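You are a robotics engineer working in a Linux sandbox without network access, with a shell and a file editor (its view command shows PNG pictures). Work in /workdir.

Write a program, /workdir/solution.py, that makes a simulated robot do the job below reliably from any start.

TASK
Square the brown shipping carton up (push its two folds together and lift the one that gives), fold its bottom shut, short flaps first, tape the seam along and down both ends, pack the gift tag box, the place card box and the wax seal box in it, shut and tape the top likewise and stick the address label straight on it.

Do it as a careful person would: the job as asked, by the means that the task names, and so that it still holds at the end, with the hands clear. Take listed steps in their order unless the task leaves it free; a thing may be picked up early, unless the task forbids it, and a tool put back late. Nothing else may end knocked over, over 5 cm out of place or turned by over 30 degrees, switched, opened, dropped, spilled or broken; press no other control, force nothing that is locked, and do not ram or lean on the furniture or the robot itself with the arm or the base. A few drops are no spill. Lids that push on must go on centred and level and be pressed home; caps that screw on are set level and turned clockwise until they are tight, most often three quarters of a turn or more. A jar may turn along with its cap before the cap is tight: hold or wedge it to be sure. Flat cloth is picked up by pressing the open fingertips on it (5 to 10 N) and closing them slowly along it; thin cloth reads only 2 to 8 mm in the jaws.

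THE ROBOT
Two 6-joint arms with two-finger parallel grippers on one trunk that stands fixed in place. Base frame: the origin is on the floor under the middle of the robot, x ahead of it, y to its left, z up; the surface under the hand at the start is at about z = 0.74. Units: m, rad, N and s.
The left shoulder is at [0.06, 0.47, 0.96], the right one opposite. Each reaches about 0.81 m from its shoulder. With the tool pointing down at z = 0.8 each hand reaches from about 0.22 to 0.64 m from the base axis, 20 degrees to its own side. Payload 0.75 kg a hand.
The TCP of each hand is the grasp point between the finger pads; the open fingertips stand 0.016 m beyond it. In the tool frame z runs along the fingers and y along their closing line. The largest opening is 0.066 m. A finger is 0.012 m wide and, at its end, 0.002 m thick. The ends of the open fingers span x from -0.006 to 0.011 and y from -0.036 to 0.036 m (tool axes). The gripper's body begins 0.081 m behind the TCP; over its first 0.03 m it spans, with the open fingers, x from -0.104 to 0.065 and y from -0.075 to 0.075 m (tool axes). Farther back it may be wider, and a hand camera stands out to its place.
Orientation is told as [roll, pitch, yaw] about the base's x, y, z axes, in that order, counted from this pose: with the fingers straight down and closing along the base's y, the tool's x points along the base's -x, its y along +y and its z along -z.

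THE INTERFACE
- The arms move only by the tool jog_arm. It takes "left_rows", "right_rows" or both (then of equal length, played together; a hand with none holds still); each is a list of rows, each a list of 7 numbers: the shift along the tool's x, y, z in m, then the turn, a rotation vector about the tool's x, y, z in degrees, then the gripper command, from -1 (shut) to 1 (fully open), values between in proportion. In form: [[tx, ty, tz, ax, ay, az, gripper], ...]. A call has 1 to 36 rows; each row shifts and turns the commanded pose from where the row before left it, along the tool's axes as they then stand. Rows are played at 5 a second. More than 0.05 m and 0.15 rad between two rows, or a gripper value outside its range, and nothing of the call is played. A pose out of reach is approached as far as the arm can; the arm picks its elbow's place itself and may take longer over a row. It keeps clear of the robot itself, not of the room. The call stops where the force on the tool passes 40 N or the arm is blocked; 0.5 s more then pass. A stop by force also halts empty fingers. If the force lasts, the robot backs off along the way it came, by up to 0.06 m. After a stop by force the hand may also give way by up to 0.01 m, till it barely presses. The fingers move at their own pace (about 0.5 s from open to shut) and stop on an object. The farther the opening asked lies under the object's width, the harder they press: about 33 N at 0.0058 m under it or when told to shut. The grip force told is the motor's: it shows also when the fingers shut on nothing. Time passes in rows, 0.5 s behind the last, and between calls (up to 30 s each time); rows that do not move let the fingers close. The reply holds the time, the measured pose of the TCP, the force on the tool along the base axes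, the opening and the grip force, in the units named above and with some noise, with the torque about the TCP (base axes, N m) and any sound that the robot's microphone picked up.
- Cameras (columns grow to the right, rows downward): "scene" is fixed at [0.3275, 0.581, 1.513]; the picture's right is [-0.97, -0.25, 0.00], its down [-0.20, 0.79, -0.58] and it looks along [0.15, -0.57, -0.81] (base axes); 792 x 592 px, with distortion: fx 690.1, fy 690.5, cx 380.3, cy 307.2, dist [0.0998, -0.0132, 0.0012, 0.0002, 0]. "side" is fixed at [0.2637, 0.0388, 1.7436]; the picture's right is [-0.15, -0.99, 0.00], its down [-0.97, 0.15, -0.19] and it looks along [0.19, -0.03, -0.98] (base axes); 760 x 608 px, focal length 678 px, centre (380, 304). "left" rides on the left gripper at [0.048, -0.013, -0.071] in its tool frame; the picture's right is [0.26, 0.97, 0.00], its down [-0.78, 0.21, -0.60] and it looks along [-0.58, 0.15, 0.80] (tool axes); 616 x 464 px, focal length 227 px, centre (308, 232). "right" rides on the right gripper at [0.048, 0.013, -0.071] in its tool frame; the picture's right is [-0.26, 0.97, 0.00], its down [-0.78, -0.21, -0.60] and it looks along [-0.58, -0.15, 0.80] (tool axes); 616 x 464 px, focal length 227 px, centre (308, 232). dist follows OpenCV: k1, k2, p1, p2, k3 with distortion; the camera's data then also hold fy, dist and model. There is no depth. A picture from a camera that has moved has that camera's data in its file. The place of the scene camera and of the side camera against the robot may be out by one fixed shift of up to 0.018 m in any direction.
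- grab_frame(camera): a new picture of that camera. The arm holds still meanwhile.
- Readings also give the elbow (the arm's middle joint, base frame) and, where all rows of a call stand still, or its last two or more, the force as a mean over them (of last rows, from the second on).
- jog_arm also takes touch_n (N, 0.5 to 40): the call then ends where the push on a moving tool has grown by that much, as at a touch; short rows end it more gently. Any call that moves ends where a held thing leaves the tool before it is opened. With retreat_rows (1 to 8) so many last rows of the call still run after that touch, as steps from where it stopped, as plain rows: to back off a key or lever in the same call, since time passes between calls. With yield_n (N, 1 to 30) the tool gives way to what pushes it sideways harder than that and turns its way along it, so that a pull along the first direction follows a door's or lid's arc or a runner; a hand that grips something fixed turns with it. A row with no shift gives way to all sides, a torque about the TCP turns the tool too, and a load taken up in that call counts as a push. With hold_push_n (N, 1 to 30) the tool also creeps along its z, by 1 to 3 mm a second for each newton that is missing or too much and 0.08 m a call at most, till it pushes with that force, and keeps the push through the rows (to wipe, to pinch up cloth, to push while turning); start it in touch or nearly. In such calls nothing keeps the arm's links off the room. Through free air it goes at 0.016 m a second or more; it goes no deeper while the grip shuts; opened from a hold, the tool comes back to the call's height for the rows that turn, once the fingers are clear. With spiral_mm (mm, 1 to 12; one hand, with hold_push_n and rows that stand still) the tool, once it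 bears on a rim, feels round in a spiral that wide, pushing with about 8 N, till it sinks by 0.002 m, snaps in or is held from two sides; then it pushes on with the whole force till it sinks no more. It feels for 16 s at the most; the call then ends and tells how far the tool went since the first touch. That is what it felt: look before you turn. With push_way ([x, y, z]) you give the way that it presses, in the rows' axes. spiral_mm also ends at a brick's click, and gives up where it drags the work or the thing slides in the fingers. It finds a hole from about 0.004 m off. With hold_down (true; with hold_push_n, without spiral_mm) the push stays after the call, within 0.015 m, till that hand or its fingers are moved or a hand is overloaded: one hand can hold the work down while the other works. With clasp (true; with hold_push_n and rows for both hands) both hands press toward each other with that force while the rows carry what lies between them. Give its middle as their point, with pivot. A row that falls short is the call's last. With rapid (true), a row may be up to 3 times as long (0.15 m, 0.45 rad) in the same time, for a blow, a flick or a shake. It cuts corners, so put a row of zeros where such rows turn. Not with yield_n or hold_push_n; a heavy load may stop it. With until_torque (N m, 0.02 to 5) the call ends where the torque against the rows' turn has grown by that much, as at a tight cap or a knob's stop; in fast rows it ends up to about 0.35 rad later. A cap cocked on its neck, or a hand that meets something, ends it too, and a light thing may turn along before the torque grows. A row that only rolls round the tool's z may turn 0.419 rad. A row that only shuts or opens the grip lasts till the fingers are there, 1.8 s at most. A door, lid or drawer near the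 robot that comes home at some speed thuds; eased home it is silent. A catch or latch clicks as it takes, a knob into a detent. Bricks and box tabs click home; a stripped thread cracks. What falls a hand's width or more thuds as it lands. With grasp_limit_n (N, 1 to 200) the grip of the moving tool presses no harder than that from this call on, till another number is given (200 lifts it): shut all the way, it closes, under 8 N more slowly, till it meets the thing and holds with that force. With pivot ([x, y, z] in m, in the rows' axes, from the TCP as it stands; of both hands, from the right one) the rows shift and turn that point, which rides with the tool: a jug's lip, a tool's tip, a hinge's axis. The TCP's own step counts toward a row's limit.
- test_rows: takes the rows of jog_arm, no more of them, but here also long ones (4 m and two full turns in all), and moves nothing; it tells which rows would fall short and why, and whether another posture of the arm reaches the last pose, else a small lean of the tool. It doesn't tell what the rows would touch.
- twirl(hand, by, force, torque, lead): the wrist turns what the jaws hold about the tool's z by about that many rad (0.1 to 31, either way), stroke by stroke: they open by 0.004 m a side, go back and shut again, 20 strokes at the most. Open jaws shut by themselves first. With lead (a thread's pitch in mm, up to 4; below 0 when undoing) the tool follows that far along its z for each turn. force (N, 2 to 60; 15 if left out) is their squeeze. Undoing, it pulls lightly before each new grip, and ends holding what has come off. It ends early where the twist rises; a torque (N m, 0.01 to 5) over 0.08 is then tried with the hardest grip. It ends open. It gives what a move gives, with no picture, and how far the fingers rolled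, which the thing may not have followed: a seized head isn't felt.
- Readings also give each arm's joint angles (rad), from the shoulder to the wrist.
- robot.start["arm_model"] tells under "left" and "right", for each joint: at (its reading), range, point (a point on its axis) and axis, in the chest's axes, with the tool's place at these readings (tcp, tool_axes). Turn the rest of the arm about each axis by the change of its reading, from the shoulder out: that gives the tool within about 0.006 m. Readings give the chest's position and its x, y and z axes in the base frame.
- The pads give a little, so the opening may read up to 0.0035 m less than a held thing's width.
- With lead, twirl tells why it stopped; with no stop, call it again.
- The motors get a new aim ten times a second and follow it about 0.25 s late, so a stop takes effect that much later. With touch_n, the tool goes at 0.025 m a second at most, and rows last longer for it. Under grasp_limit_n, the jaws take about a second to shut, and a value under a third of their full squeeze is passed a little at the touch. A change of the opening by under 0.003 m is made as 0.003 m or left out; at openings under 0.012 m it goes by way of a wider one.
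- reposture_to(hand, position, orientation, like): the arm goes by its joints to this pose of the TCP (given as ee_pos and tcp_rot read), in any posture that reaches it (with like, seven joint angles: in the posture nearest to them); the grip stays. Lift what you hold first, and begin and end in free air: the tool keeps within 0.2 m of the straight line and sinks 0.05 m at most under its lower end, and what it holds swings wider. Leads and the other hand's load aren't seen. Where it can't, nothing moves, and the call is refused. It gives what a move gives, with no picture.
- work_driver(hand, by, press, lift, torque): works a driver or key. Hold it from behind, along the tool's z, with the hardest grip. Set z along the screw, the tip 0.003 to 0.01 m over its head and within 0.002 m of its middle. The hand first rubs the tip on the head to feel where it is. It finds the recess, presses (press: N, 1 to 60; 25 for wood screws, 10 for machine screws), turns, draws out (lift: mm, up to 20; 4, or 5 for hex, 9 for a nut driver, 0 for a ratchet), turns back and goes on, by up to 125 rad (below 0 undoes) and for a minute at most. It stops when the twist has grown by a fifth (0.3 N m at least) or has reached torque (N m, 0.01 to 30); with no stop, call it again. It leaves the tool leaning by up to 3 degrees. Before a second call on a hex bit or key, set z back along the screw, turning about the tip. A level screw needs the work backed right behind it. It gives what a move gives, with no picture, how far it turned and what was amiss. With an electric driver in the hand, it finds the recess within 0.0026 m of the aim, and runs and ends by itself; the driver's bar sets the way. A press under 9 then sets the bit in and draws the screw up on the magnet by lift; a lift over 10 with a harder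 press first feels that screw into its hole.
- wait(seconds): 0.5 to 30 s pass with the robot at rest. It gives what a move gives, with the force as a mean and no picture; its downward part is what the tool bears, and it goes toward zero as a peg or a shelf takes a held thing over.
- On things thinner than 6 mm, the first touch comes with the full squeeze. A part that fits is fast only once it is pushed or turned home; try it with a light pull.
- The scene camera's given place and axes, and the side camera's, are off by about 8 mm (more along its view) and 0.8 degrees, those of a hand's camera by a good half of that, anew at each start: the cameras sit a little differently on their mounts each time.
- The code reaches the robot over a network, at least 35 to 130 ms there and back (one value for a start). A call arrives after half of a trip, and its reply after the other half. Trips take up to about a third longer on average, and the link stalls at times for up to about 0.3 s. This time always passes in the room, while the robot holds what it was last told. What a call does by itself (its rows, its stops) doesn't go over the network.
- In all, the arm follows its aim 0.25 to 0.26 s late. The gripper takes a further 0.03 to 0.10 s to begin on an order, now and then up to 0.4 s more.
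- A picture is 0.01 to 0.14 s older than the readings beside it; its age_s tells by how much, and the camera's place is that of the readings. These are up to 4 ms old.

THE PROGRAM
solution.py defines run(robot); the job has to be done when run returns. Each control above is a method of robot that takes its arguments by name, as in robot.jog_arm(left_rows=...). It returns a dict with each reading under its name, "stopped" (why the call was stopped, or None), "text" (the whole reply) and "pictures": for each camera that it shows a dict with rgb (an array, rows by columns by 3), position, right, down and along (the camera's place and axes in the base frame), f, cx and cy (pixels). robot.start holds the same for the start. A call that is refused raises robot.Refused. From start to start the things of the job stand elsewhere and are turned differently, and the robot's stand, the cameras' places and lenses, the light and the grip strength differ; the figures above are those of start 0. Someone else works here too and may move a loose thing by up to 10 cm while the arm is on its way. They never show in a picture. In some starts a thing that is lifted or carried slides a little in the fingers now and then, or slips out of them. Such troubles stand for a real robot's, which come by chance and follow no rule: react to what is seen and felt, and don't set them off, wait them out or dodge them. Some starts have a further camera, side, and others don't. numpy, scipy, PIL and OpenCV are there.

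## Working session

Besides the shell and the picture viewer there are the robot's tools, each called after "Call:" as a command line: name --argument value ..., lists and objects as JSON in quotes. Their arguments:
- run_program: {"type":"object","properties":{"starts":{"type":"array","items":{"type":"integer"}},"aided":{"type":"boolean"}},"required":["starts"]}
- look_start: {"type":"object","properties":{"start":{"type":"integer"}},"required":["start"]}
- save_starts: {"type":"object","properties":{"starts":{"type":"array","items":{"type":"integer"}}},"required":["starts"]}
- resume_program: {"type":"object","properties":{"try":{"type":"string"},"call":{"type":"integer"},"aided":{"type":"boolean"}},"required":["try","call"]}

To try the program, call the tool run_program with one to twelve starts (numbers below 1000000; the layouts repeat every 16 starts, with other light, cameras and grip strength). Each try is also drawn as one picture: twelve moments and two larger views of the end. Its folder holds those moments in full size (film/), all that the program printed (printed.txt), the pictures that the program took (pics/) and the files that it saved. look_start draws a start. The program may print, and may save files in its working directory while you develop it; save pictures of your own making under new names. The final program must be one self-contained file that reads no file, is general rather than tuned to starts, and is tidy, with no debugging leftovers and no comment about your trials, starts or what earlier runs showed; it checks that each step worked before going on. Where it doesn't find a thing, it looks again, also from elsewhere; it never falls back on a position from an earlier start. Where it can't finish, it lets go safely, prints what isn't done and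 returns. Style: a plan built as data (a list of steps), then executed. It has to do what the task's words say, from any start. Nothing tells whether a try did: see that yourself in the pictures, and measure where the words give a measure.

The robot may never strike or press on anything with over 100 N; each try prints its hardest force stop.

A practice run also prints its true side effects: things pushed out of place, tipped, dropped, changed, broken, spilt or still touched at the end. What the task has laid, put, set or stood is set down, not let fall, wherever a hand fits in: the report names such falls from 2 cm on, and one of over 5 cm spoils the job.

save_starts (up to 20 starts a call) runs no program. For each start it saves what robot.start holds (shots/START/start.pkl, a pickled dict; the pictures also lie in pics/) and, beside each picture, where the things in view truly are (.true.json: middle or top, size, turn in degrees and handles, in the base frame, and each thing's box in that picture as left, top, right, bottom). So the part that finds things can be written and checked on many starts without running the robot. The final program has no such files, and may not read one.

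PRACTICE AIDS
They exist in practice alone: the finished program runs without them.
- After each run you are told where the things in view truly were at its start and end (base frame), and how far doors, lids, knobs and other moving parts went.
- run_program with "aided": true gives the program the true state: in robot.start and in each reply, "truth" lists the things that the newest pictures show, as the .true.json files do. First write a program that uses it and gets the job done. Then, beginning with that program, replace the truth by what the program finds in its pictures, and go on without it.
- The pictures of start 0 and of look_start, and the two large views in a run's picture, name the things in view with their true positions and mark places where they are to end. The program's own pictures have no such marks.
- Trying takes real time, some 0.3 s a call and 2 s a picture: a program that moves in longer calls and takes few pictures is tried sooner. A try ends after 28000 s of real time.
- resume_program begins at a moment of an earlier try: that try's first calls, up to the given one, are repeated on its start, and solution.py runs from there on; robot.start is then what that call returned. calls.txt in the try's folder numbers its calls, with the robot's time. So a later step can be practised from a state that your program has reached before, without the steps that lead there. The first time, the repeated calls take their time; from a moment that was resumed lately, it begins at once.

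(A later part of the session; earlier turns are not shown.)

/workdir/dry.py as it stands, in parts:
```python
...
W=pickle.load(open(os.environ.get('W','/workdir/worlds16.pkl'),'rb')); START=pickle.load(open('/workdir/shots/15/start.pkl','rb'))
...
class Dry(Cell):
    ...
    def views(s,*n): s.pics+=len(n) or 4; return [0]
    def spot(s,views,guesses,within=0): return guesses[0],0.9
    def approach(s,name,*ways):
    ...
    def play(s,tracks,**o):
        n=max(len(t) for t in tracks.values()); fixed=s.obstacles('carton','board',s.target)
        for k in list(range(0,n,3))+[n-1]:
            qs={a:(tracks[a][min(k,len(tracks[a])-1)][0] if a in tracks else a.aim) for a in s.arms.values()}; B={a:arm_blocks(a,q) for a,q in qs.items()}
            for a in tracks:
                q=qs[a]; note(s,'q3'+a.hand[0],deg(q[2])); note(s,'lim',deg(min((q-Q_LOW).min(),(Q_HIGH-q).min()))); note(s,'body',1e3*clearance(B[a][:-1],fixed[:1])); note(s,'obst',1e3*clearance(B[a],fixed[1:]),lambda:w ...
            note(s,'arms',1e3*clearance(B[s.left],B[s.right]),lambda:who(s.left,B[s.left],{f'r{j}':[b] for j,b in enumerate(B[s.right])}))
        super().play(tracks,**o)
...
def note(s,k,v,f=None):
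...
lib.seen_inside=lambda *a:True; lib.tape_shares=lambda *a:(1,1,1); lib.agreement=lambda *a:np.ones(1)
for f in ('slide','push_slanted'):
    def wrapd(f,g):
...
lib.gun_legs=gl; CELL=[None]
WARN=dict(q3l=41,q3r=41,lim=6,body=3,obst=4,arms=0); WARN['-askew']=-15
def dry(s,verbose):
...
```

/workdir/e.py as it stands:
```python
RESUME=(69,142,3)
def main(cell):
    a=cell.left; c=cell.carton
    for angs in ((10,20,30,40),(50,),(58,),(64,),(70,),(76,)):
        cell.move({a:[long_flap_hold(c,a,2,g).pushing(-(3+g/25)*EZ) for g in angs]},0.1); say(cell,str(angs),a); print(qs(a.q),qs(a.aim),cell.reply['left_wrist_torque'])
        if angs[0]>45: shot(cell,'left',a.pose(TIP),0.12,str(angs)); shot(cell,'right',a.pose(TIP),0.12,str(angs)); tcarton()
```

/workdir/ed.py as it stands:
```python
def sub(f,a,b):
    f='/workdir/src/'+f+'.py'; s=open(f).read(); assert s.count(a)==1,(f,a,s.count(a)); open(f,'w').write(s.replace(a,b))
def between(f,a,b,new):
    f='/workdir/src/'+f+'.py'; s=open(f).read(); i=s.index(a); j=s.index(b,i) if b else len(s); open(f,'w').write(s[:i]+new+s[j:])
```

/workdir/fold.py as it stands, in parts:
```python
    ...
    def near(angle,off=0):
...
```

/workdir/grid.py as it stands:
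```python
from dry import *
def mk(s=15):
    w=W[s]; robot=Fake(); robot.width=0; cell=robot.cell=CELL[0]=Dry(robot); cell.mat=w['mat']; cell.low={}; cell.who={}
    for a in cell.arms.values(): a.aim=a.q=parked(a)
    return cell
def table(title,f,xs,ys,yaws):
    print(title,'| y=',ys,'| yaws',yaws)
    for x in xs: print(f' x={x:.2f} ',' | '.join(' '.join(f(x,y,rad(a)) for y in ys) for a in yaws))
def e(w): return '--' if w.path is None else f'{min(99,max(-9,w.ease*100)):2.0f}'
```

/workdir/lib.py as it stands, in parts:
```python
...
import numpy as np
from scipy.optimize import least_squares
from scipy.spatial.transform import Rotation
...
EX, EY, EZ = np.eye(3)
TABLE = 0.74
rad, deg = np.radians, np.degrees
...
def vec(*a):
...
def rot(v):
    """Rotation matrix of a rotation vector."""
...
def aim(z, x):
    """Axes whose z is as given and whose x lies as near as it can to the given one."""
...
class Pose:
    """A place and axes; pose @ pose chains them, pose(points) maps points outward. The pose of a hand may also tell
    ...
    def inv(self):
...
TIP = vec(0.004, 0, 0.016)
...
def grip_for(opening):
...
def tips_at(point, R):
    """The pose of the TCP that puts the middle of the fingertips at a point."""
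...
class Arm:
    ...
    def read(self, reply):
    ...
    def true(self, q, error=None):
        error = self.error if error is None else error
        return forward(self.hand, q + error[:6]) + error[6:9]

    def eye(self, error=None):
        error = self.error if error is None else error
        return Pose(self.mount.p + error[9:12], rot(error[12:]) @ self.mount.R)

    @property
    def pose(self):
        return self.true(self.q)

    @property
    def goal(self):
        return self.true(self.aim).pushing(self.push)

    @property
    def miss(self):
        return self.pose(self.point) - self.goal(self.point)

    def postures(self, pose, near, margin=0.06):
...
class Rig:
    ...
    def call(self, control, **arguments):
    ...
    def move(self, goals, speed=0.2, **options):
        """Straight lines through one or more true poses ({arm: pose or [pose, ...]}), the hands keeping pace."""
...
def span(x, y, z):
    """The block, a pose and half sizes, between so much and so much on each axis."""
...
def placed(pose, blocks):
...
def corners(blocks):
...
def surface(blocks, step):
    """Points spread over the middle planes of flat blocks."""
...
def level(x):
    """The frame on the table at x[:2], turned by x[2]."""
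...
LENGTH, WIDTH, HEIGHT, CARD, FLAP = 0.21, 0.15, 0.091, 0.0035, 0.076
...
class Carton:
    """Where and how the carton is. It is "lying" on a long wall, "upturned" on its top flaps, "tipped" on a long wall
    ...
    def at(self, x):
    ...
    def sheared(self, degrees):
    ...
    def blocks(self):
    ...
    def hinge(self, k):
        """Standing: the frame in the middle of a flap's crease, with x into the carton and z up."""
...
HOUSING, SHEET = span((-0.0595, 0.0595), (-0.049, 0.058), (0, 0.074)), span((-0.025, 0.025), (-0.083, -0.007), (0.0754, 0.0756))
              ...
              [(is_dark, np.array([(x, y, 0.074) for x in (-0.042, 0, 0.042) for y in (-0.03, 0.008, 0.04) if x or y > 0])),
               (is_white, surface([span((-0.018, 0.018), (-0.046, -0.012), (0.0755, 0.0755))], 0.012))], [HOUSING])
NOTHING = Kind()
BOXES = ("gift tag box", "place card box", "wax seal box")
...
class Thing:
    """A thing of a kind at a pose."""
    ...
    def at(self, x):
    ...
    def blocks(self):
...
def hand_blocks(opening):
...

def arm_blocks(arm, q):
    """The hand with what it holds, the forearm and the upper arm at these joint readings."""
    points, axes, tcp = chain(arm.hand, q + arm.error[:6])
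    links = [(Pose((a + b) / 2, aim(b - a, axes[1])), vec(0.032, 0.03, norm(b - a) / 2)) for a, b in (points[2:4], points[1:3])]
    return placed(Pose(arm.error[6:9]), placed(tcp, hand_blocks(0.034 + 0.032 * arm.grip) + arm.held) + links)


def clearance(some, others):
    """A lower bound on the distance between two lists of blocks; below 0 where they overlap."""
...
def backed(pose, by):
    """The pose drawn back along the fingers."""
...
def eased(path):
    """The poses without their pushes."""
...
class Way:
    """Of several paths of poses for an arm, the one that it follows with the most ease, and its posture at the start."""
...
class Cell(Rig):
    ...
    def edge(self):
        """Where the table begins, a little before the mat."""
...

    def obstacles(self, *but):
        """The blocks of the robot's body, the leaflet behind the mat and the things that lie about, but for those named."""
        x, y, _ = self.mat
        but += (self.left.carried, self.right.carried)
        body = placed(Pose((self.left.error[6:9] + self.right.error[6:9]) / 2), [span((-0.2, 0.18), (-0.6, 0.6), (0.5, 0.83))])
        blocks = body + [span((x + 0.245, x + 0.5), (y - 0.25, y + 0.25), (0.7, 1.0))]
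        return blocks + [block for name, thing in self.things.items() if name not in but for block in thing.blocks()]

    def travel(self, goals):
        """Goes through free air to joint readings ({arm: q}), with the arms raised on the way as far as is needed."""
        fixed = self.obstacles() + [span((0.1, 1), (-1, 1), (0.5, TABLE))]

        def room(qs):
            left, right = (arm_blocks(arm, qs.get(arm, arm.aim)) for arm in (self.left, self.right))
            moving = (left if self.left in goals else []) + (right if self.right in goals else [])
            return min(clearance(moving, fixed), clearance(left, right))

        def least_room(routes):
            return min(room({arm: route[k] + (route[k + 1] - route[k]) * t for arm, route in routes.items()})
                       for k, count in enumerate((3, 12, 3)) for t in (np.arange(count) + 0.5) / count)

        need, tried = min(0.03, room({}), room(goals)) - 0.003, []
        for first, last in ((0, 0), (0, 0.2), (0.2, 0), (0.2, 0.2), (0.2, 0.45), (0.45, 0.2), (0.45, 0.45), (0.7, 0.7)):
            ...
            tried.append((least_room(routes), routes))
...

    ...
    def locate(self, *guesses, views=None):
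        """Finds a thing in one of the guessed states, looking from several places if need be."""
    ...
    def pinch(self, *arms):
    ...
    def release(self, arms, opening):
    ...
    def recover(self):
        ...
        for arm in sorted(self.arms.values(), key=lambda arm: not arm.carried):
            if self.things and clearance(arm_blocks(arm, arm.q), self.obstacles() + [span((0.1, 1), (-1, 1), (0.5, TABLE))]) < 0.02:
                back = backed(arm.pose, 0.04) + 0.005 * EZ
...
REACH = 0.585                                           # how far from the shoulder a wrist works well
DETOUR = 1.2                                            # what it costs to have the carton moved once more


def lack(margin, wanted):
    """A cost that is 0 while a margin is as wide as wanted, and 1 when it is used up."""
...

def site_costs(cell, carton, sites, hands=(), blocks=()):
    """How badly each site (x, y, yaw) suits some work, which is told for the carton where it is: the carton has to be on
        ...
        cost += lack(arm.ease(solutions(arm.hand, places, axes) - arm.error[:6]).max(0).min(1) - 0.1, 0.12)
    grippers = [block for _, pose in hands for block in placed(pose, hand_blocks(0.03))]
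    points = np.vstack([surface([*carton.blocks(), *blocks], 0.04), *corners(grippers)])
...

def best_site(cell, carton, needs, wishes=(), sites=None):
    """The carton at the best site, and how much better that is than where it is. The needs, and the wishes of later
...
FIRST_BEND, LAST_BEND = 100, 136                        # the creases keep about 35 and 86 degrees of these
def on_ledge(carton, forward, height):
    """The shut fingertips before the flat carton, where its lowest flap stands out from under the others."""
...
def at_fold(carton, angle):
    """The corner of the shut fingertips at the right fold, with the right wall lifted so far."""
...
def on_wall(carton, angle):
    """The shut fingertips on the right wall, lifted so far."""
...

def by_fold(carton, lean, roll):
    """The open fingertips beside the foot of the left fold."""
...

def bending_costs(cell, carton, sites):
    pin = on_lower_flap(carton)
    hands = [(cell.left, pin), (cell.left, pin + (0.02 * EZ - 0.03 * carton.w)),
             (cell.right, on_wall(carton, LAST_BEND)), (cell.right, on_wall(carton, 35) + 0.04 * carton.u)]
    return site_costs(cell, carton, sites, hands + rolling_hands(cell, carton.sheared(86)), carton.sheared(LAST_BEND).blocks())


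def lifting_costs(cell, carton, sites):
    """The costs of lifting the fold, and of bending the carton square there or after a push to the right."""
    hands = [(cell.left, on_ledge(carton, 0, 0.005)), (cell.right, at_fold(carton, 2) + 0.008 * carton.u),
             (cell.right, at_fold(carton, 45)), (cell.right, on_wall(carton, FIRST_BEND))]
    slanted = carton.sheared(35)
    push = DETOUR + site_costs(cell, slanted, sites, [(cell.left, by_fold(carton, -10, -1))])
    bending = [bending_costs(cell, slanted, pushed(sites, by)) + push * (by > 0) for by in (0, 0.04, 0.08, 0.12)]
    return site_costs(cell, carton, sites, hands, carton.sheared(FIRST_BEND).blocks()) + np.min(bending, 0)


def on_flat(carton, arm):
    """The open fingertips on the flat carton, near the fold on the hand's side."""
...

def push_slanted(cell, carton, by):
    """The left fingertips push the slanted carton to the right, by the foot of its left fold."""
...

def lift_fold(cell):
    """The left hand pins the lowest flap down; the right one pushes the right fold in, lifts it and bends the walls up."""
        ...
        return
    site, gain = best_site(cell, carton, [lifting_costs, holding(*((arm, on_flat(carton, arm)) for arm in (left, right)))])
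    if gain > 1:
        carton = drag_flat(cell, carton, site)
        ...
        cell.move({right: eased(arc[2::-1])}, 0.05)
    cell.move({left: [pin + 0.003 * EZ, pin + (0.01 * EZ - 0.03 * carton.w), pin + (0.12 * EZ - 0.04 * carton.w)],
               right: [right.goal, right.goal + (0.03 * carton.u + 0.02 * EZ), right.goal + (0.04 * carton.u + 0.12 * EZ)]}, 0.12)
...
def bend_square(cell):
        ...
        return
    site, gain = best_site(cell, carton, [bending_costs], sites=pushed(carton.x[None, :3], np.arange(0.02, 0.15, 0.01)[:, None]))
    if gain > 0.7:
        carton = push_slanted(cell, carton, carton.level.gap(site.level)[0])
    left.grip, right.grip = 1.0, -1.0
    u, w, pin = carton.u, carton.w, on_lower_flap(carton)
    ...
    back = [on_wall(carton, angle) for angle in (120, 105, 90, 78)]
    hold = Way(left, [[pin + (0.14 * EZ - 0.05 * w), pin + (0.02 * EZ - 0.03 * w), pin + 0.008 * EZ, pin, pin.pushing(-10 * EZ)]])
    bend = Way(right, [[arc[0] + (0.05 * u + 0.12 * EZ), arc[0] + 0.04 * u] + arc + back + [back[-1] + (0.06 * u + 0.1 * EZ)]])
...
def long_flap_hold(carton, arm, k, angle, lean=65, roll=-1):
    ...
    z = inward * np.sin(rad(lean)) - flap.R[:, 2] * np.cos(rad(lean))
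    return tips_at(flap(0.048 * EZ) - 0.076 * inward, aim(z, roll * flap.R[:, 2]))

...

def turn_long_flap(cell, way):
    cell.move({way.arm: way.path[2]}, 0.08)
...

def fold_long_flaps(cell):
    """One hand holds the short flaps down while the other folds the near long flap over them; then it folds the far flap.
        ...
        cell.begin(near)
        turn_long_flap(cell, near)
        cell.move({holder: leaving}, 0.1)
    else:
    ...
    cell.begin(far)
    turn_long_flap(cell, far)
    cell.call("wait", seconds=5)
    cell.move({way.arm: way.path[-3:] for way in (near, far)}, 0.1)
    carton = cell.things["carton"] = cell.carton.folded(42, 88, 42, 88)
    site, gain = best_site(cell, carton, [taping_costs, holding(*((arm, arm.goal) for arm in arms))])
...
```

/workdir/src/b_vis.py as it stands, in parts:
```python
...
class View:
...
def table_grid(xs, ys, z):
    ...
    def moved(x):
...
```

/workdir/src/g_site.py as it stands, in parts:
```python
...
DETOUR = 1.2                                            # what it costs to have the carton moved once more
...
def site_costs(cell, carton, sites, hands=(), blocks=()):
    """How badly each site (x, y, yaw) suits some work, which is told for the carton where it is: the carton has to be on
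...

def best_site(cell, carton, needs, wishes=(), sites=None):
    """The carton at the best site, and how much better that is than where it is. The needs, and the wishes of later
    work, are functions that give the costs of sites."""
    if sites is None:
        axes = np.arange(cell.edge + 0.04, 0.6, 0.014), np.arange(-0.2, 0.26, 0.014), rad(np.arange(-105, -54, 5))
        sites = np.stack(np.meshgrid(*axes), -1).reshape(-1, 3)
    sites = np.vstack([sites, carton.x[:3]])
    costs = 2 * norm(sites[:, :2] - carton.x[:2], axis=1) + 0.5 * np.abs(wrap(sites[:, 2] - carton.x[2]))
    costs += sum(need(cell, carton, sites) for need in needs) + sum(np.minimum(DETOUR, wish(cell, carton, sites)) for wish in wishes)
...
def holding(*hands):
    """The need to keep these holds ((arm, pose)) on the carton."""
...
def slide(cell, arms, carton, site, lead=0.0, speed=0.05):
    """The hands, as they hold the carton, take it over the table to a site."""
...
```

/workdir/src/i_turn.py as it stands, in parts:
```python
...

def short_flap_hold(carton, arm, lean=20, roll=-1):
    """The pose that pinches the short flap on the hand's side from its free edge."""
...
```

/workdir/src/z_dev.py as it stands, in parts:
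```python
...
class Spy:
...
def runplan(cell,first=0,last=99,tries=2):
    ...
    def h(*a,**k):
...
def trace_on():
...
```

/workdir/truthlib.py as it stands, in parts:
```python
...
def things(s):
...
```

View /workdir/v/s.png

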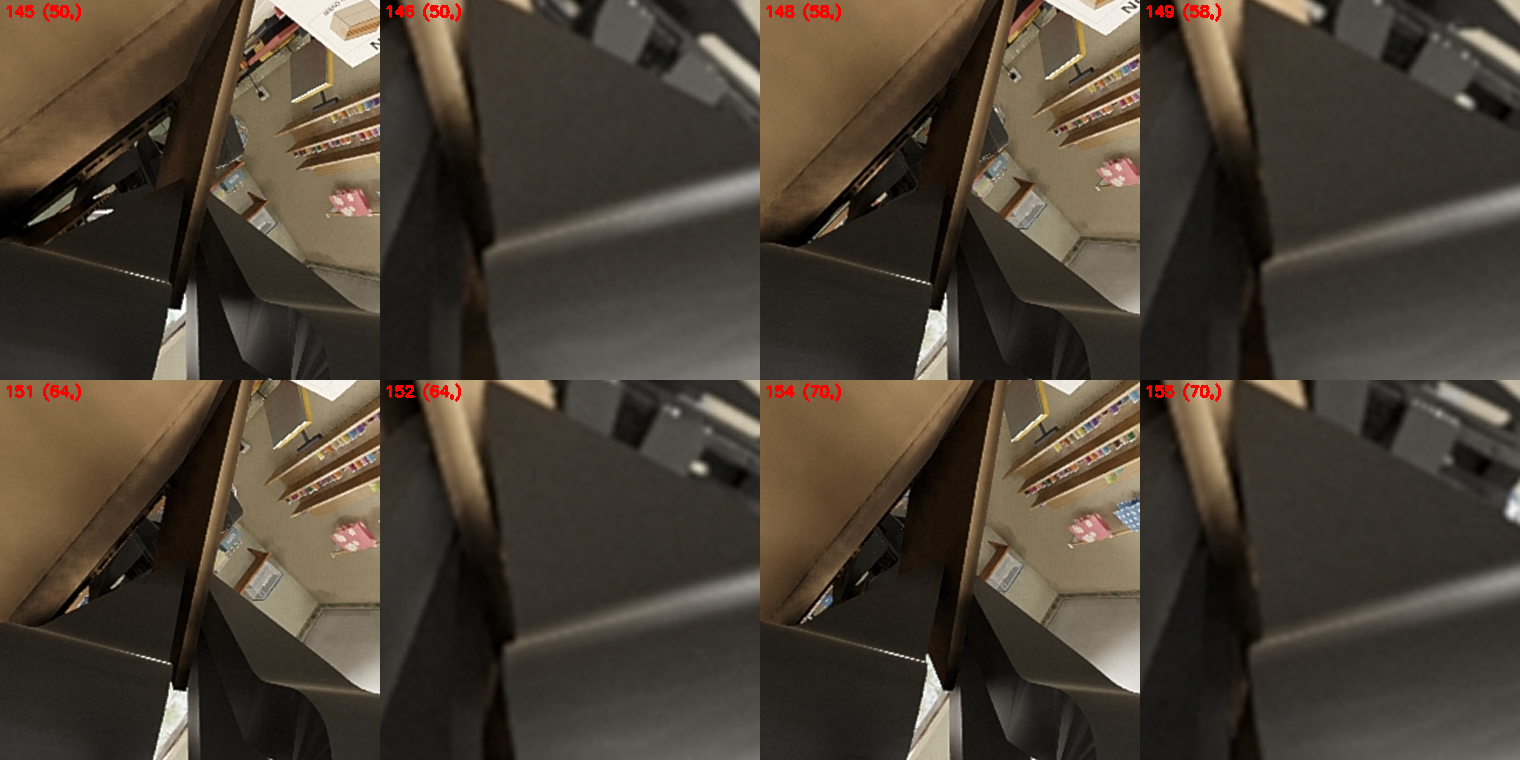

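```bash
cd /workdir
python3 - <<'E'
from ed import *
sub('k_fold','- 0.076 * inward','- 0.08 * inward')
between('k_fold','def turn_long_flap','def fold_long_flaps','''def turn_long_flap(cell, way, last):
    cell.move({way.arm: way.path[2]}, 0.08)
    cell.pinch(way.arm)
    cell.move({way.arm: way.path[3:last]}, 0.1)


''')
sub('k_fold','''        turn_long_flap(cell, near)
        cell.move({holder''','''        turn_long_flap(cell, near, -3)
        cell.move({holder''')
sub('k_fold','''        turn_long_flap(cell, near)
    cell.things''','''        turn_long_flap(cell, near, -3)
    cell.things''')
sub('k_fold','''    turn_long_flap(cell, far)
    cell.call("wait", seconds=5)
    cell.move({way.arm: way.path[-3:] for way in (near, far)}, 0.1)
''','''    turn_long_flap(cell, far, 5)
    cell.move({helper: near.path[-3:], holder: far.path[5:-3]}, 0.1)
    cell.call("wait", seconds=6)
    cell.move({holder: far.path[-3:]}, 0.1)
''')
sub('f_cell','''    def obstacles(self, *but):''','''    @property
    def table(self):
        return [span((self.edge - 0.02, 1), (-1, 1), (0.5, TABLE))]

    def obstacles(self, *but):''')
sub('f_cell','fixed = self.obstacles() + [span((0.1, 1), (-1, 1), (0.5, TABLE))]','fixed = self.obstacles() + self.table')
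sub('f_cell','self.obstacles() + [span((0.1, 1), (-1, 1), (0.5, TABLE))]) < 0.02','self.obstacles() + self.table) < 0.02')
between('i_turn','def short_flap_hold','','')
s=open('src/i_turn.py').read().rstrip('\n')+'\n\n\n'; open('src/i_turn.py','w').write(s)
s=open('src/g_site.py').read()+'''

def flap_holds(cell, carton):
    """For each hand that is to slide the open carton, the poses in which it may pinch a short flap by its free edge."""
    if carton.stance == "lying":
        up = carton.level.R @ vec(np.cos(carton.shear), 0, np.sin(carton.shear))
        point = carton.pose((-LENGTH / 2 - 0.001, 0.026 - HEIGHT / 2 - FLAP, 0.001)) + 0.105 * up
        return {cell.right: [tips_at(point, aim(carton.w * np.cos(rad(lean)) - up * np.sin(rad(lean)), roll * up))
                             for lean in (48, 38, 56) for roll in (-1, 1)]}
    flaps = {arm: carton.hinge(2 + arm.side) @ Pose(R=rot(carton.flaps[2 + arm.side] * EY)) for arm in (cell.left, cell.right)}
    return {arm: [tips_at(flap((FLAP - 0.022) * EZ), aim(carton.w * np.sin(rad(lean)) - flap.R[:, 2] * np.cos(rad(lean)), roll * carton.w))
                  for lean, roll in ((20, -1), (20, 1), (32, -1), (5, -1), (-12, -1))] for arm, flap in flaps.items()}


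def bring(cell, need, *wishes):
    """If the open carton is badly placed for some work, takes it by its short flaps and slides it to a better site."""
    carton = cell.carton
    if need(cell, carton, carton.x[None, :3])[0] < 0.6 * DETOUR:
        return carton
    holds = flap_holds(cell, carton)
    site, gain = best_site(cell, carton, [need, holding(*((arm, poses[0]) for arm, poses in holds.items()))], wishes)
    if gain < 0.6 * DETOUR:
        return carton
    ways, shift, arms = [], site.level @ carton.level.inv(), list(holds)
    for arm, poses in holds.items():
        arm.grip = grip_for(0.03)
        paths = [[backed(hold, 0.04) + 0.05 * EZ, backed(hold, 0.04), hold, shift @ hold, backed(shift @ hold, 0.05)] for hold in poses]
        ways.append(Way(arm, paths, cell.obstacles("carton") + cell.table))
    cell.approach("carton", *ways)
    cell.move({way.arm: way.path[2] for way in ways}, 0.06)
    cell.pinch(*arms)
    slide(cell, arms, cell.carton, site, 1.5)
    cell.move({arm: eased([arm.goal]) for arm in arms})
    cell.release(arms, 0.025)
    cell.move({arm: backed(arm.goal, 0.05) for arm in arms}, 0.1)
    return cell.locate(cell.carton)


'''
open('src/g_site.py','w').write(s.replace('\n\n\n\n','\n\n\n').replace('\n\n\n\n','\n\n\n'))
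between('h_square','def by_fold','def bending_costs','')
between('h_square','def lifting_costs','def on_flat','''def lifting_costs(cell, carton, sites):
    hands = [(cell.left, on_ledge(carton, 0, 0.005)), (cell.right, at_fold(carton, 2) + 0.008 * carton.u),
             (cell.right, at_fold(carton, 45)), (cell.right, on_wall(carton, FIRST_BEND)),
             (cell.right, flap_holds(cell, carton.sheared(38))[cell.right][0])]
    return site_costs(cell, carton, sites, hands, carton.sheared(FIRST_BEND).blocks())


''')
between('h_square','def push_slanted','def lift_fold','')
sub('h_square','for arm in (left, right)))])\n    if gain > 1:','for arm in (left, right)))], [bending_costs])\n    if gain > 0.8 * DETOUR:')
between('h_square','    site, gain = best_site(cell, carton, [bending_costs], sites','    left.grip, right.grip = 1.0, -1.0','    carton = bring(cell, bending_costs)\n')
sub('h_square','''    return site_costs(cell, carton, sites, hands + rolling_hands''','''    return site_costs(cell, carton.sheared(38), sites, hands + rolling_hands''')
sub('g_site','wishes=(), sites=None):','wishes=()):')
sub('g_site','''    if sites is None:
        axes = np.arange(cell.edge + 0.04, 0.6, 0.014), np.arange(-0.2, 0.26, 0.014), rad(np.arange(-105, -54, 5))
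        sites = np.stack(np.meshgrid(*axes), -1).reshape(-1, 3)
    sites = np.vstack([sites, carton.x[:3]])
''','''    axes = np.arange(cell.edge + 0.04, 0.6, 0.014), np.arange(-0.2, 0.26, 0.014), rad(np.arange(-105, -54, 5))
    sites = np.vstack([np.stack(np.meshgrid(*axes), -1).reshape(-1, 3), carton.x[:3]])
''')
s=open('dry.py').read().replace("for f in ('slide','push_slanted'):","for f in ('slide',):").replace("def spot(s,views,guesses,within=0): return guesses[0],0.9","def spot(s,views,guesses,within=0): return guesses[0],0.9")
s=s.replace("note(s,'body',","note(s,'table',1e3*clearance(B[a][8:12],s.table)); note(s,'body',").replace("WARN=dict(","WARN=dict(table=4,"); open('dry.py','w').write(s)
E
./mk && time OMP_NUM_THREADS=1 python3 dry.py 2>&1 | cut -c1-600
```

```text
#0 t=567 p=173 cpu=14 2:lift_fold(0.48,0.11,-100)+slide  | 4:roll_up(0.41,0.04,-80)  | 9:roll_up(0.38,-0.02,-90)  | 14:fold_long_(0.42,0.01,-85)+slide 
#1 t=623 p=189 cpu=13 2:lift_fold(0.51,0.14,-90)+slide  | 3:bend_squar(0.51,0.08,-90)+slide  | 4:roll_up(0.46,0.11,-90)  | 6:fold_long_(0.47,0.05,-80)+slide  | 7:tape_seam q3r=38[ approach:1871] | 9:roll_up(0.47,-0.03,-65)  | 13:fold_short(0.46,0.08,-95)+slide  | 14:fold_long_(0.46,0.02,-85)+slide 
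#2 t=564 p=173 cpu=13 3:bend_squar(0.48,0.08,-85)+slide  | 4:roll_up(0.43,0.05,-80)  | 7:tape_seam obst=4[l18/label move:1560] | 9:roll_up(0.41,-0.03,-80)  | 14:fold_long_(0.43,0.01,-85)+slide  | 15:tape_seam obst=4[l18/label move:1560]
#3 t=566 p=173 cpu=14 2:lift_fold(0.47,0.09,-80)+slide  | 4:roll_up(0.41,0.04,-80)  | 9:roll_up(0.37,-0.00,-90)  | 14:fold_long_(0.42,0.01,-85)+slide 
#4 t=580 p=173 cpu=16 2:lift_fold(0.46,0.14,-95)+slide body=1[ move:1407] | 4:roll_up(0.41,0.04,-80)  | 9:roll_up(0.35,0.01,-90)  | 14:fold_long_(0.42,-0.00,-90)+slide 
#5 t=568 p=173 cpu=16 2:lift_fold(0.47,0.09,-100)+slide  | 4:roll_up(0.41,0.04,-80)  | 9:roll_up(0.38,-0.02,-90)  | 14:fold_long_(0.43,0.01,-85)+slide 
#6 t=576 p=173 cpu=16 2:lift_fold(0.47,-0.02,-90)+slide  | 4:roll_up(0.38,0.01,-85)  | 9:roll_up(0.36,-0.03,-95)  | 14:fold_long_(0.43,0.01,-90)+slide 
#7 t=566 p=173 cpu=15 2:lift_fold(0.47,0.08,-100)+slide  | 4:roll_up(0.40,0.04,-80)  | 9:roll_up(0.39,-0.02,-90)  | 14:fold_long_(0.43,0.01,-85)+slide 
#8 t=585 p=173 cpu=17 2:lift_fold(0.47,-0.03,-90)+slide  | 4:roll_up(0.37,0.01,-85)  | 9:roll_up(0.31,-0.03,-75)  | 14:fold_long_(0.43,-0.00,-90)+slide obst=-4[l8/label move:1274]
#9 t=566 p=173 cpu=16 2:lift_fold(0.50,0.04,-85)+slide  | 4:roll_up(0.40,0.04,-80)  | 9:roll_up(0.33,-0.03,-85)  | 14:fold_long_(0.42,-0.02,-100)+slide obst=3[l8/label move:1274] | 15:tape_seam arms=-6[l10/r12 glide:1882] -askew=-18[ gl:1867]
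#10 t=571 p=173 cpu=16 2:lift_fold body=-6[ move:1407] | 3:bend_squar(0.46,0.02,-95)+slide body=3[ approach:1427] | 4:roll_up(0.42,0.04,-80)  | 9:roll_up(0.39,-0.02,-90)  | 14:fold_long_(0.43,0.01,-85)+slide obst=-1[l11/label move:1730]
#11 t=579 p=181 cpu=13 2:lift_fold(0.47,0.08,-90)+slide  | 3:bend_squar(0.47,0.04,-90)+slide  | 4:roll_up(0.43,0.05,-80)  | 9:roll_up(0.43,-0.03,-75)  | 14:fold_long_(0.43,0.01,-85)+slide 
#12 t=568 p=173 cpu=17 2:lift_fold(0.50,0.07,-85)+slide  | 4:roll_up(0.42,0.04,-80)  | 9:roll_up(0.39,-0.02,-90)  | 14:fold_long_(0.43,0.01,-85)+slide 
#13 t=566 p=165 cpu=14 2:lift_fold obst=-1[r7/place move:1392] | 4:roll_up(0.41,0.04,-80)  | 9:roll_up(0.38,-0.00,-90)  | 14:fold_long_(0.42,-0.00,-90)+slide 
#14 t=582 p=173 cpu=15 3:bend_squar(0.46,-0.00,-95)+slide body=1[ approach:1427] | 4:roll_up(0.41,0.04,-80)  | 9:roll_up(0.39,-0.00,-75)  | 14:fold_long_(0.41,-0.02,-95)+slide obst=-1[l11/label move:1730] | 15:tape_seam arms=-1[l10/r12 glide:1882] -askew=-15[ gl:1867]
#15 t=587 p=181 cpu=15 2:lift_fold(0.47,0.05,-80)+slide  | 3:bend_squar(0.48,-0.00,-85)+slide  | 4:roll_up(0.41,0.04,-80)  | 9:roll_up(0.40,-0.02,-75)  | 14:fold_long_(0.42,-0.02,-90)+slide obst=2[l11/label move:1730]
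real	2m0.590s
user	3m56.420s
sys	0m1.565s
```

```bash
cd /workdir && cat > t.py <<'E'
from grid import *
def full(s):
    cell=mk(s); w=W[s]; cell.things={n:Carton('lying',x) if n=='carton' else Thing(n).at(x) for n,x in w.items() if n!='mat'}
    b=np.array([w[n] for n in BOXES]); cell.things['board']=Thing('board').at(np.r_[b[:,:2].mean(0),b[0,2]]); return cell
if __name__=='__main__':
  for s,sites in ((15,[(0.465,0.052,-80),(0.473,0.064,-73.4)]),(10,[]),(13,[])):
    cell=full(s); C=cell.carton
    for x in [C.x[:3]]+[vec(a,b,rad(c)) for a,b,c in sites]:
        carton=C.at(x); hands = [(cell.left, on_ledge(carton, 0, 0.005)), (cell.right, at_fold(carton, 2) + 0.008 * carton.u),
             (cell.right, at_fold(carton, 45)), (cell.right, on_wall(carton, FIRST_BEND)),
             (cell.right, flap_holds(cell, carton.sheared(38))[cell.right][0])]
        S=carton.x[None,:3]; T={n:t.blocks() for n,t in cell.things.items() if n!='carton'}|dict(body=cell.obstacles()[:1],leaf=cell.obstacles()[1:2])
        def near(B): n=min(T,key=lambda n:clearance(B,T[n])); return f'{n[:5]} {1e3*clearance(B,T[n]):.0f}'
        print(s,np.round(x,3),'all',lifting_costs(cell,carton,S).round(1),'flat',site_costs(cell,carton,S).round(1),near(carton.blocks()),'100',site_costs(cell,carton.sheared(100),S).round(1),near(carton.sheared(100).blocks()),
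              [f'{site_costs(cell,carton.sheared(60),S,[h])[0]:.1f} {near(placed(h[1],hand_blocks(0.002)))}' for h in hands])
E
python3 t.py; cp t.py full.py
```

```text
15 [ 0.488  0.033 -1.518] all [1.9] flat [0.5] board -3 100 [0.] tape  24 ['0.0 body 32', '1.9 wax s -7', '0.0 wax s 67', '0.0 wax s 129', '0.0 body 57']
15 [ 0.465  0.052 -1.396] all [0.2] flat [0.] tape  8 100 [0.2] tape  -8 ['0.1 body 18', '0.2 wax s 8', '0.1 wax s 67', '0.1 wax s 140', '0.1 body 55']
15 [ 0.473  0.064 -1.281] all [2.4] flat [1.2] tape  -8 100 [2.4] tape  -20 ['1.6 body 29', '1.6 board 10', '1.6 wax s 67', '1.6 wax s 144', '1.6 body 75']
10 [ 0.456  0.082 -1.658] all [0.3] flat [0.] tape  33 100 [0.] label 16 ['0.3 body 6', '0.2 board 12', '0.0 place 73', '0.0 place 148', '0.0 body 31']
13 [ 0.467  0.005 -1.536] all [0.9] flat [0.] board 18 100 [0.] tape  53 ['0.0 body 17', '0.9 place -1', '0.0 place 73', '0.0 place 138', '0.0 body 43']
```

```bash
cd /workdir && grep -n "def table_grid" -A3 src/b_vis.py && python3 - <<'E'
from ed import *
between('g_site','    grippers = [block','def best_site','''    points = np.vstack([surface([*carton.blocks(), *blocks], 0.02), *(pose(hand_points()) for _, pose in hands)])
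    points, room, field = points[points[:, 2] < TABLE + 0.11], np.full(len(sites), -0.03), room_field(cell)
    for some in np.array_split(np.flatnonzero(cost < cost.min() + 5), 20):
        room[some] = map_coordinates(field, (moved(points, some) - FIELD_CORNER).T / FIELD_STEP, order=0, mode="nearest").min(0)
    return cost + lack(room, 0.02)


''')
sub('g_site','''def site_costs(''','''def room_field(cell):
    """On a grid over the table: how far it is to the nearest thing other than the carton."""
    x, y, z = (low + np.arange(0, size, FIELD_STEP) for low, size in zip(FIELD_CORNER, (0.7, 1.2, 0.12)))
    field = np.inf
    for pose, half in cell.obstacles("carton"):
        beside = (np.abs((table_grid(x, y, TABLE) - pose.p) @ pose.R) - half)[..., :2].max(-1)
        field = np.minimum(field, np.maximum(beside[..., None], z - pose.p[2] - half[2]))
    return field


def site_costs(''')
sub('g_site','''carton moved once more
''','''carton moved once more
FIELD_CORNER, FIELD_STEP = vec(0.1, -0.6, TABLE), 0.004
''')
sub('a_geo','from scipy.optimize','from scipy.ndimage import map_coordinates\nfrom scipy.optimize')
sub('e_shapes','''def arm_blocks(''','''def hand_points():
    """Points on the outside of the hand. The fingers taper, so only the rear corners of their blocks count."""
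    solids = corners(hand_blocks(0.02))
    return np.vstack([TIP] + [solid[::2] for solid in solids[:8]] + solids[8:] + [(a[::2] + a[1::2]) / 2 for a in solids[8:]])


def arm_blocks(''')
sub('d_models','0.012))], [HOUSING])','0.012))], [HOUSING, SHEET])')
sub('h_square','pin + (0.01 * EZ - 0.03 * carton.w), pin + (0.12 * EZ - 0.04 * carton.w)]','pin + (0.025 * EZ - 0.014 * carton.w), pin + (0.12 * EZ - 0.03 * carton.w)]')
sub('h_square','(cell.left, pin + (0.02 * EZ - 0.03 * carton.w))','(cell.left, pin + (0.025 * EZ - 0.022 * carton.w))')
sub('h_square','pin + (0.02 * EZ - 0.03 * w)','pin + (0.025 * EZ - 0.022 * w)')
E
./mk && python3 full.py && time OMP_NUM_THREADS=1 python3 dry.py 2>&1 | cut -c1-600 | sed 's/roll_up/R/g; s/lift_fold/lift/; s/fold_long_/FL/g'
```

```text
104:def table_grid(xs, ys, z):
105-    X, Y = np.meshgrid(xs, ys, indexing="ij")
106-    return np.stack([X, Y, np.full_like(X, z)], -1)
107-
15 [ 0.488  0.033 -1.518] all [0.8] flat [0.6] board -3 100 [0.] tape  24 ['0.0 body 32', '0.8 wax s -7', '0.0 wax s 67', '0.0 wax s 129', '0.0 body 57']
15 [ 0.465  0.052 -1.396] all [1.1] flat [0.2] tape  8 100 [1.1] tape  -8 ['0.2 body 18', '0.2 wax s 8', '0.2 wax s 67', '0.2 wax s 140', '0.2 body 55']
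15 [ 0.473  0.064 -1.281] all [2.8] flat [2.2] tape  -8 100 [2.8] tape  -20 ['2.2 body 29', '2.2 board 10', '2.2 wax s 67', '2.2 wax s 144', '2.2 body 75']
10 [ 0.456  0.082 -1.658] all [0.4] flat [0.] tape  33 100 [0.] label 16 ['0.4 body 6', '0.1 board 12', '0.0 place 73', '0.0 place 148', '0.0 body 31']
13 [ 0.467  0.005 -1.536] all [0.7] flat [0.] board 18 100 [0.] tape  53 ['0.0 body 17', '0.7 place -1', '0.0 place 73', '0.0 place 138', '0.0 body 43']
#0 t=575 p=173 cpu=11 2:lift(0.47,0.11,-95)+slide  | 4:R(0.41,0.04,-80)  | 9:R(0.38,-0.02,-90)  | 14:FL(0.42,-0.00,-90)+slide 
#1 t=622 p=189 cpu=12 2:lift(0.51,0.14,-90)+slide  | 3:bend_squar(0.51,0.08,-90)+slide  | 4:R(0.46,0.11,-90)  | 6:FL(0.47,0.05,-80)+slide  | 7:tape_seam q3r=38[ approach:1887] | 9:R(0.47,-0.02,-65)  | 12:pack q3r=41[ approach:1631] | 13:fold_short(0.46,0.08,-95)+slide q3r=41[ approach:1320] | 14:FL(0.46,0.02,-85)+slide 
#2 t=564 p=173 cpu=11 3:bend_squar(0.48,0.07,-85)+slide  | 4:R(0.43,0.05,-80)  | 7:tape_seam obst=4[l18/label move:1576] | 9:R(0.41,-0.02,-90)  | 14:FL obst=3[l11/label move:1746] | 15:tape_seam obst=4[l18/label move:1576]
#3 t=567 p=173 cpu=11 2:lift(0.47,0.08,-80)+slide  | 4:R(0.41,0.04,-80)  | 9:R(0.38,-0.05,-85)  | 14:FL(0.42,0.01,-85)+slide 
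#4 t=581 p=173 cpu=12 2:lift(0.51,0.11,-95)+slide  | 4:R(0.41,0.04,-80)  | 9:R(0.35,0.01,-90)  | 14:FL(0.42,-0.00,-90)+slide 
#5 t=568 p=173 cpu=12 2:lift(0.47,0.07,-105)+slide  | 4:R(0.41,0.04,-80)  | 9:R(0.37,-0.03,-90)  | 14:FL(0.43,0.01,-85)+slide 
#6 t=577 p=173 cpu=12 2:lift(0.47,-0.05,-100)+slide  | 4:R(0.38,0.01,-85)  | 9:R(0.36,-0.03,-95)  | 14:FL(0.43,0.01,-90)+slide 
#7 t=567 p=173 cpu=12 2:lift(0.47,0.04,-105)+slide  | 4:R(0.40,0.04,-80)  | 9:R(0.39,-0.02,-90)  | 14:FL(0.43,0.01,-85)+slide 
#8 t=582 p=173 cpu=13 2:lift(0.47,-0.05,-95)+slide  | 4:R(0.37,0.01,-85)  | 9:R(0.36,-0.10,-55)  | 14:FL(0.43,-0.00,-90)+slide 
#9 t=566 p=173 cpu=13 2:lift(0.52,0.01,-85)+slide obst=-2[r7/gift  move:1408] | 4:R(0.39,0.02,-80)  | 9:R(0.32,-0.03,-90)  | 14:FL(0.42,-0.02,-100)+slide obst=1[l11/label move:1768] | 15:tape_seam arms=-6[l10/r12 glide:1898] -askew=-18[ gl:1883]
#10 t=580 p=173 cpu=12 2:lift body=3[ move:1408] | 3:bend_squar(0.47,-0.00,-95)+slide  | 4:R(0.42,0.04,-80)  | 9:R(0.39,-0.00,-75)  | 14:FL(0.43,-0.00,-90)+slide 
#11 t=583 p=181 cpu=12 2:lift(0.48,0.08,-85)+slide  | 3:bend_squar(0.50,0.01,-85)+slide  | 4:R(0.43,0.05,-80)  | 9:R(0.43,-0.03,-70)  | 14:FL(0.43,0.01,-85)+slide 
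#12 t=567 p=173 cpu=12 2:lift(0.49,0.07,-85)+slide  | 4:R(0.42,0.04,-80)  | 9:R(0.39,-0.02,-90)  | 14:FL(0.43,0.01,-85)+slide 
#13 t=563 p=165 cpu=12 2:lift obst=-1[r7/place move:1408] | 4:R(0.41,0.04,-80)  | 9:R(0.38,-0.00,-80)  | 14:FL(0.42,-0.00,-90)+slide 
#14 t=582 p=173 cpu=12 3:bend_squar(0.47,-0.02,-95)+slide  | 4:R(0.41,0.04,-80)  | 9:R(0.39,-0.07,-70)  | 14:FL(0.41,-0.02,-95)+slide  | 15:tape_seam arms=-1[l10/r12 glide:1898] -askew=-15[ gl:1883]
#15 t=588 p=181 cpu=13 2:lift(0.51,0.05,-90)+slide  | 3:bend_squar(0.47,-0.02,-90)+slide  | 4:R(0.41,0.04,-80)  | 9:R(0.40,-0.07,-70)  | 14:FL(0.42,-0.02,-90)+slide 
real	1m37.438s
user	3m3.586s
sys	0m7.175s
```

```bash
cd /workdir && cat > e.py <<'E'
def main(cell):
    trace_on(); runplan(cell,tries=1)
E
./mk e.py
```

```text
(no output)
```

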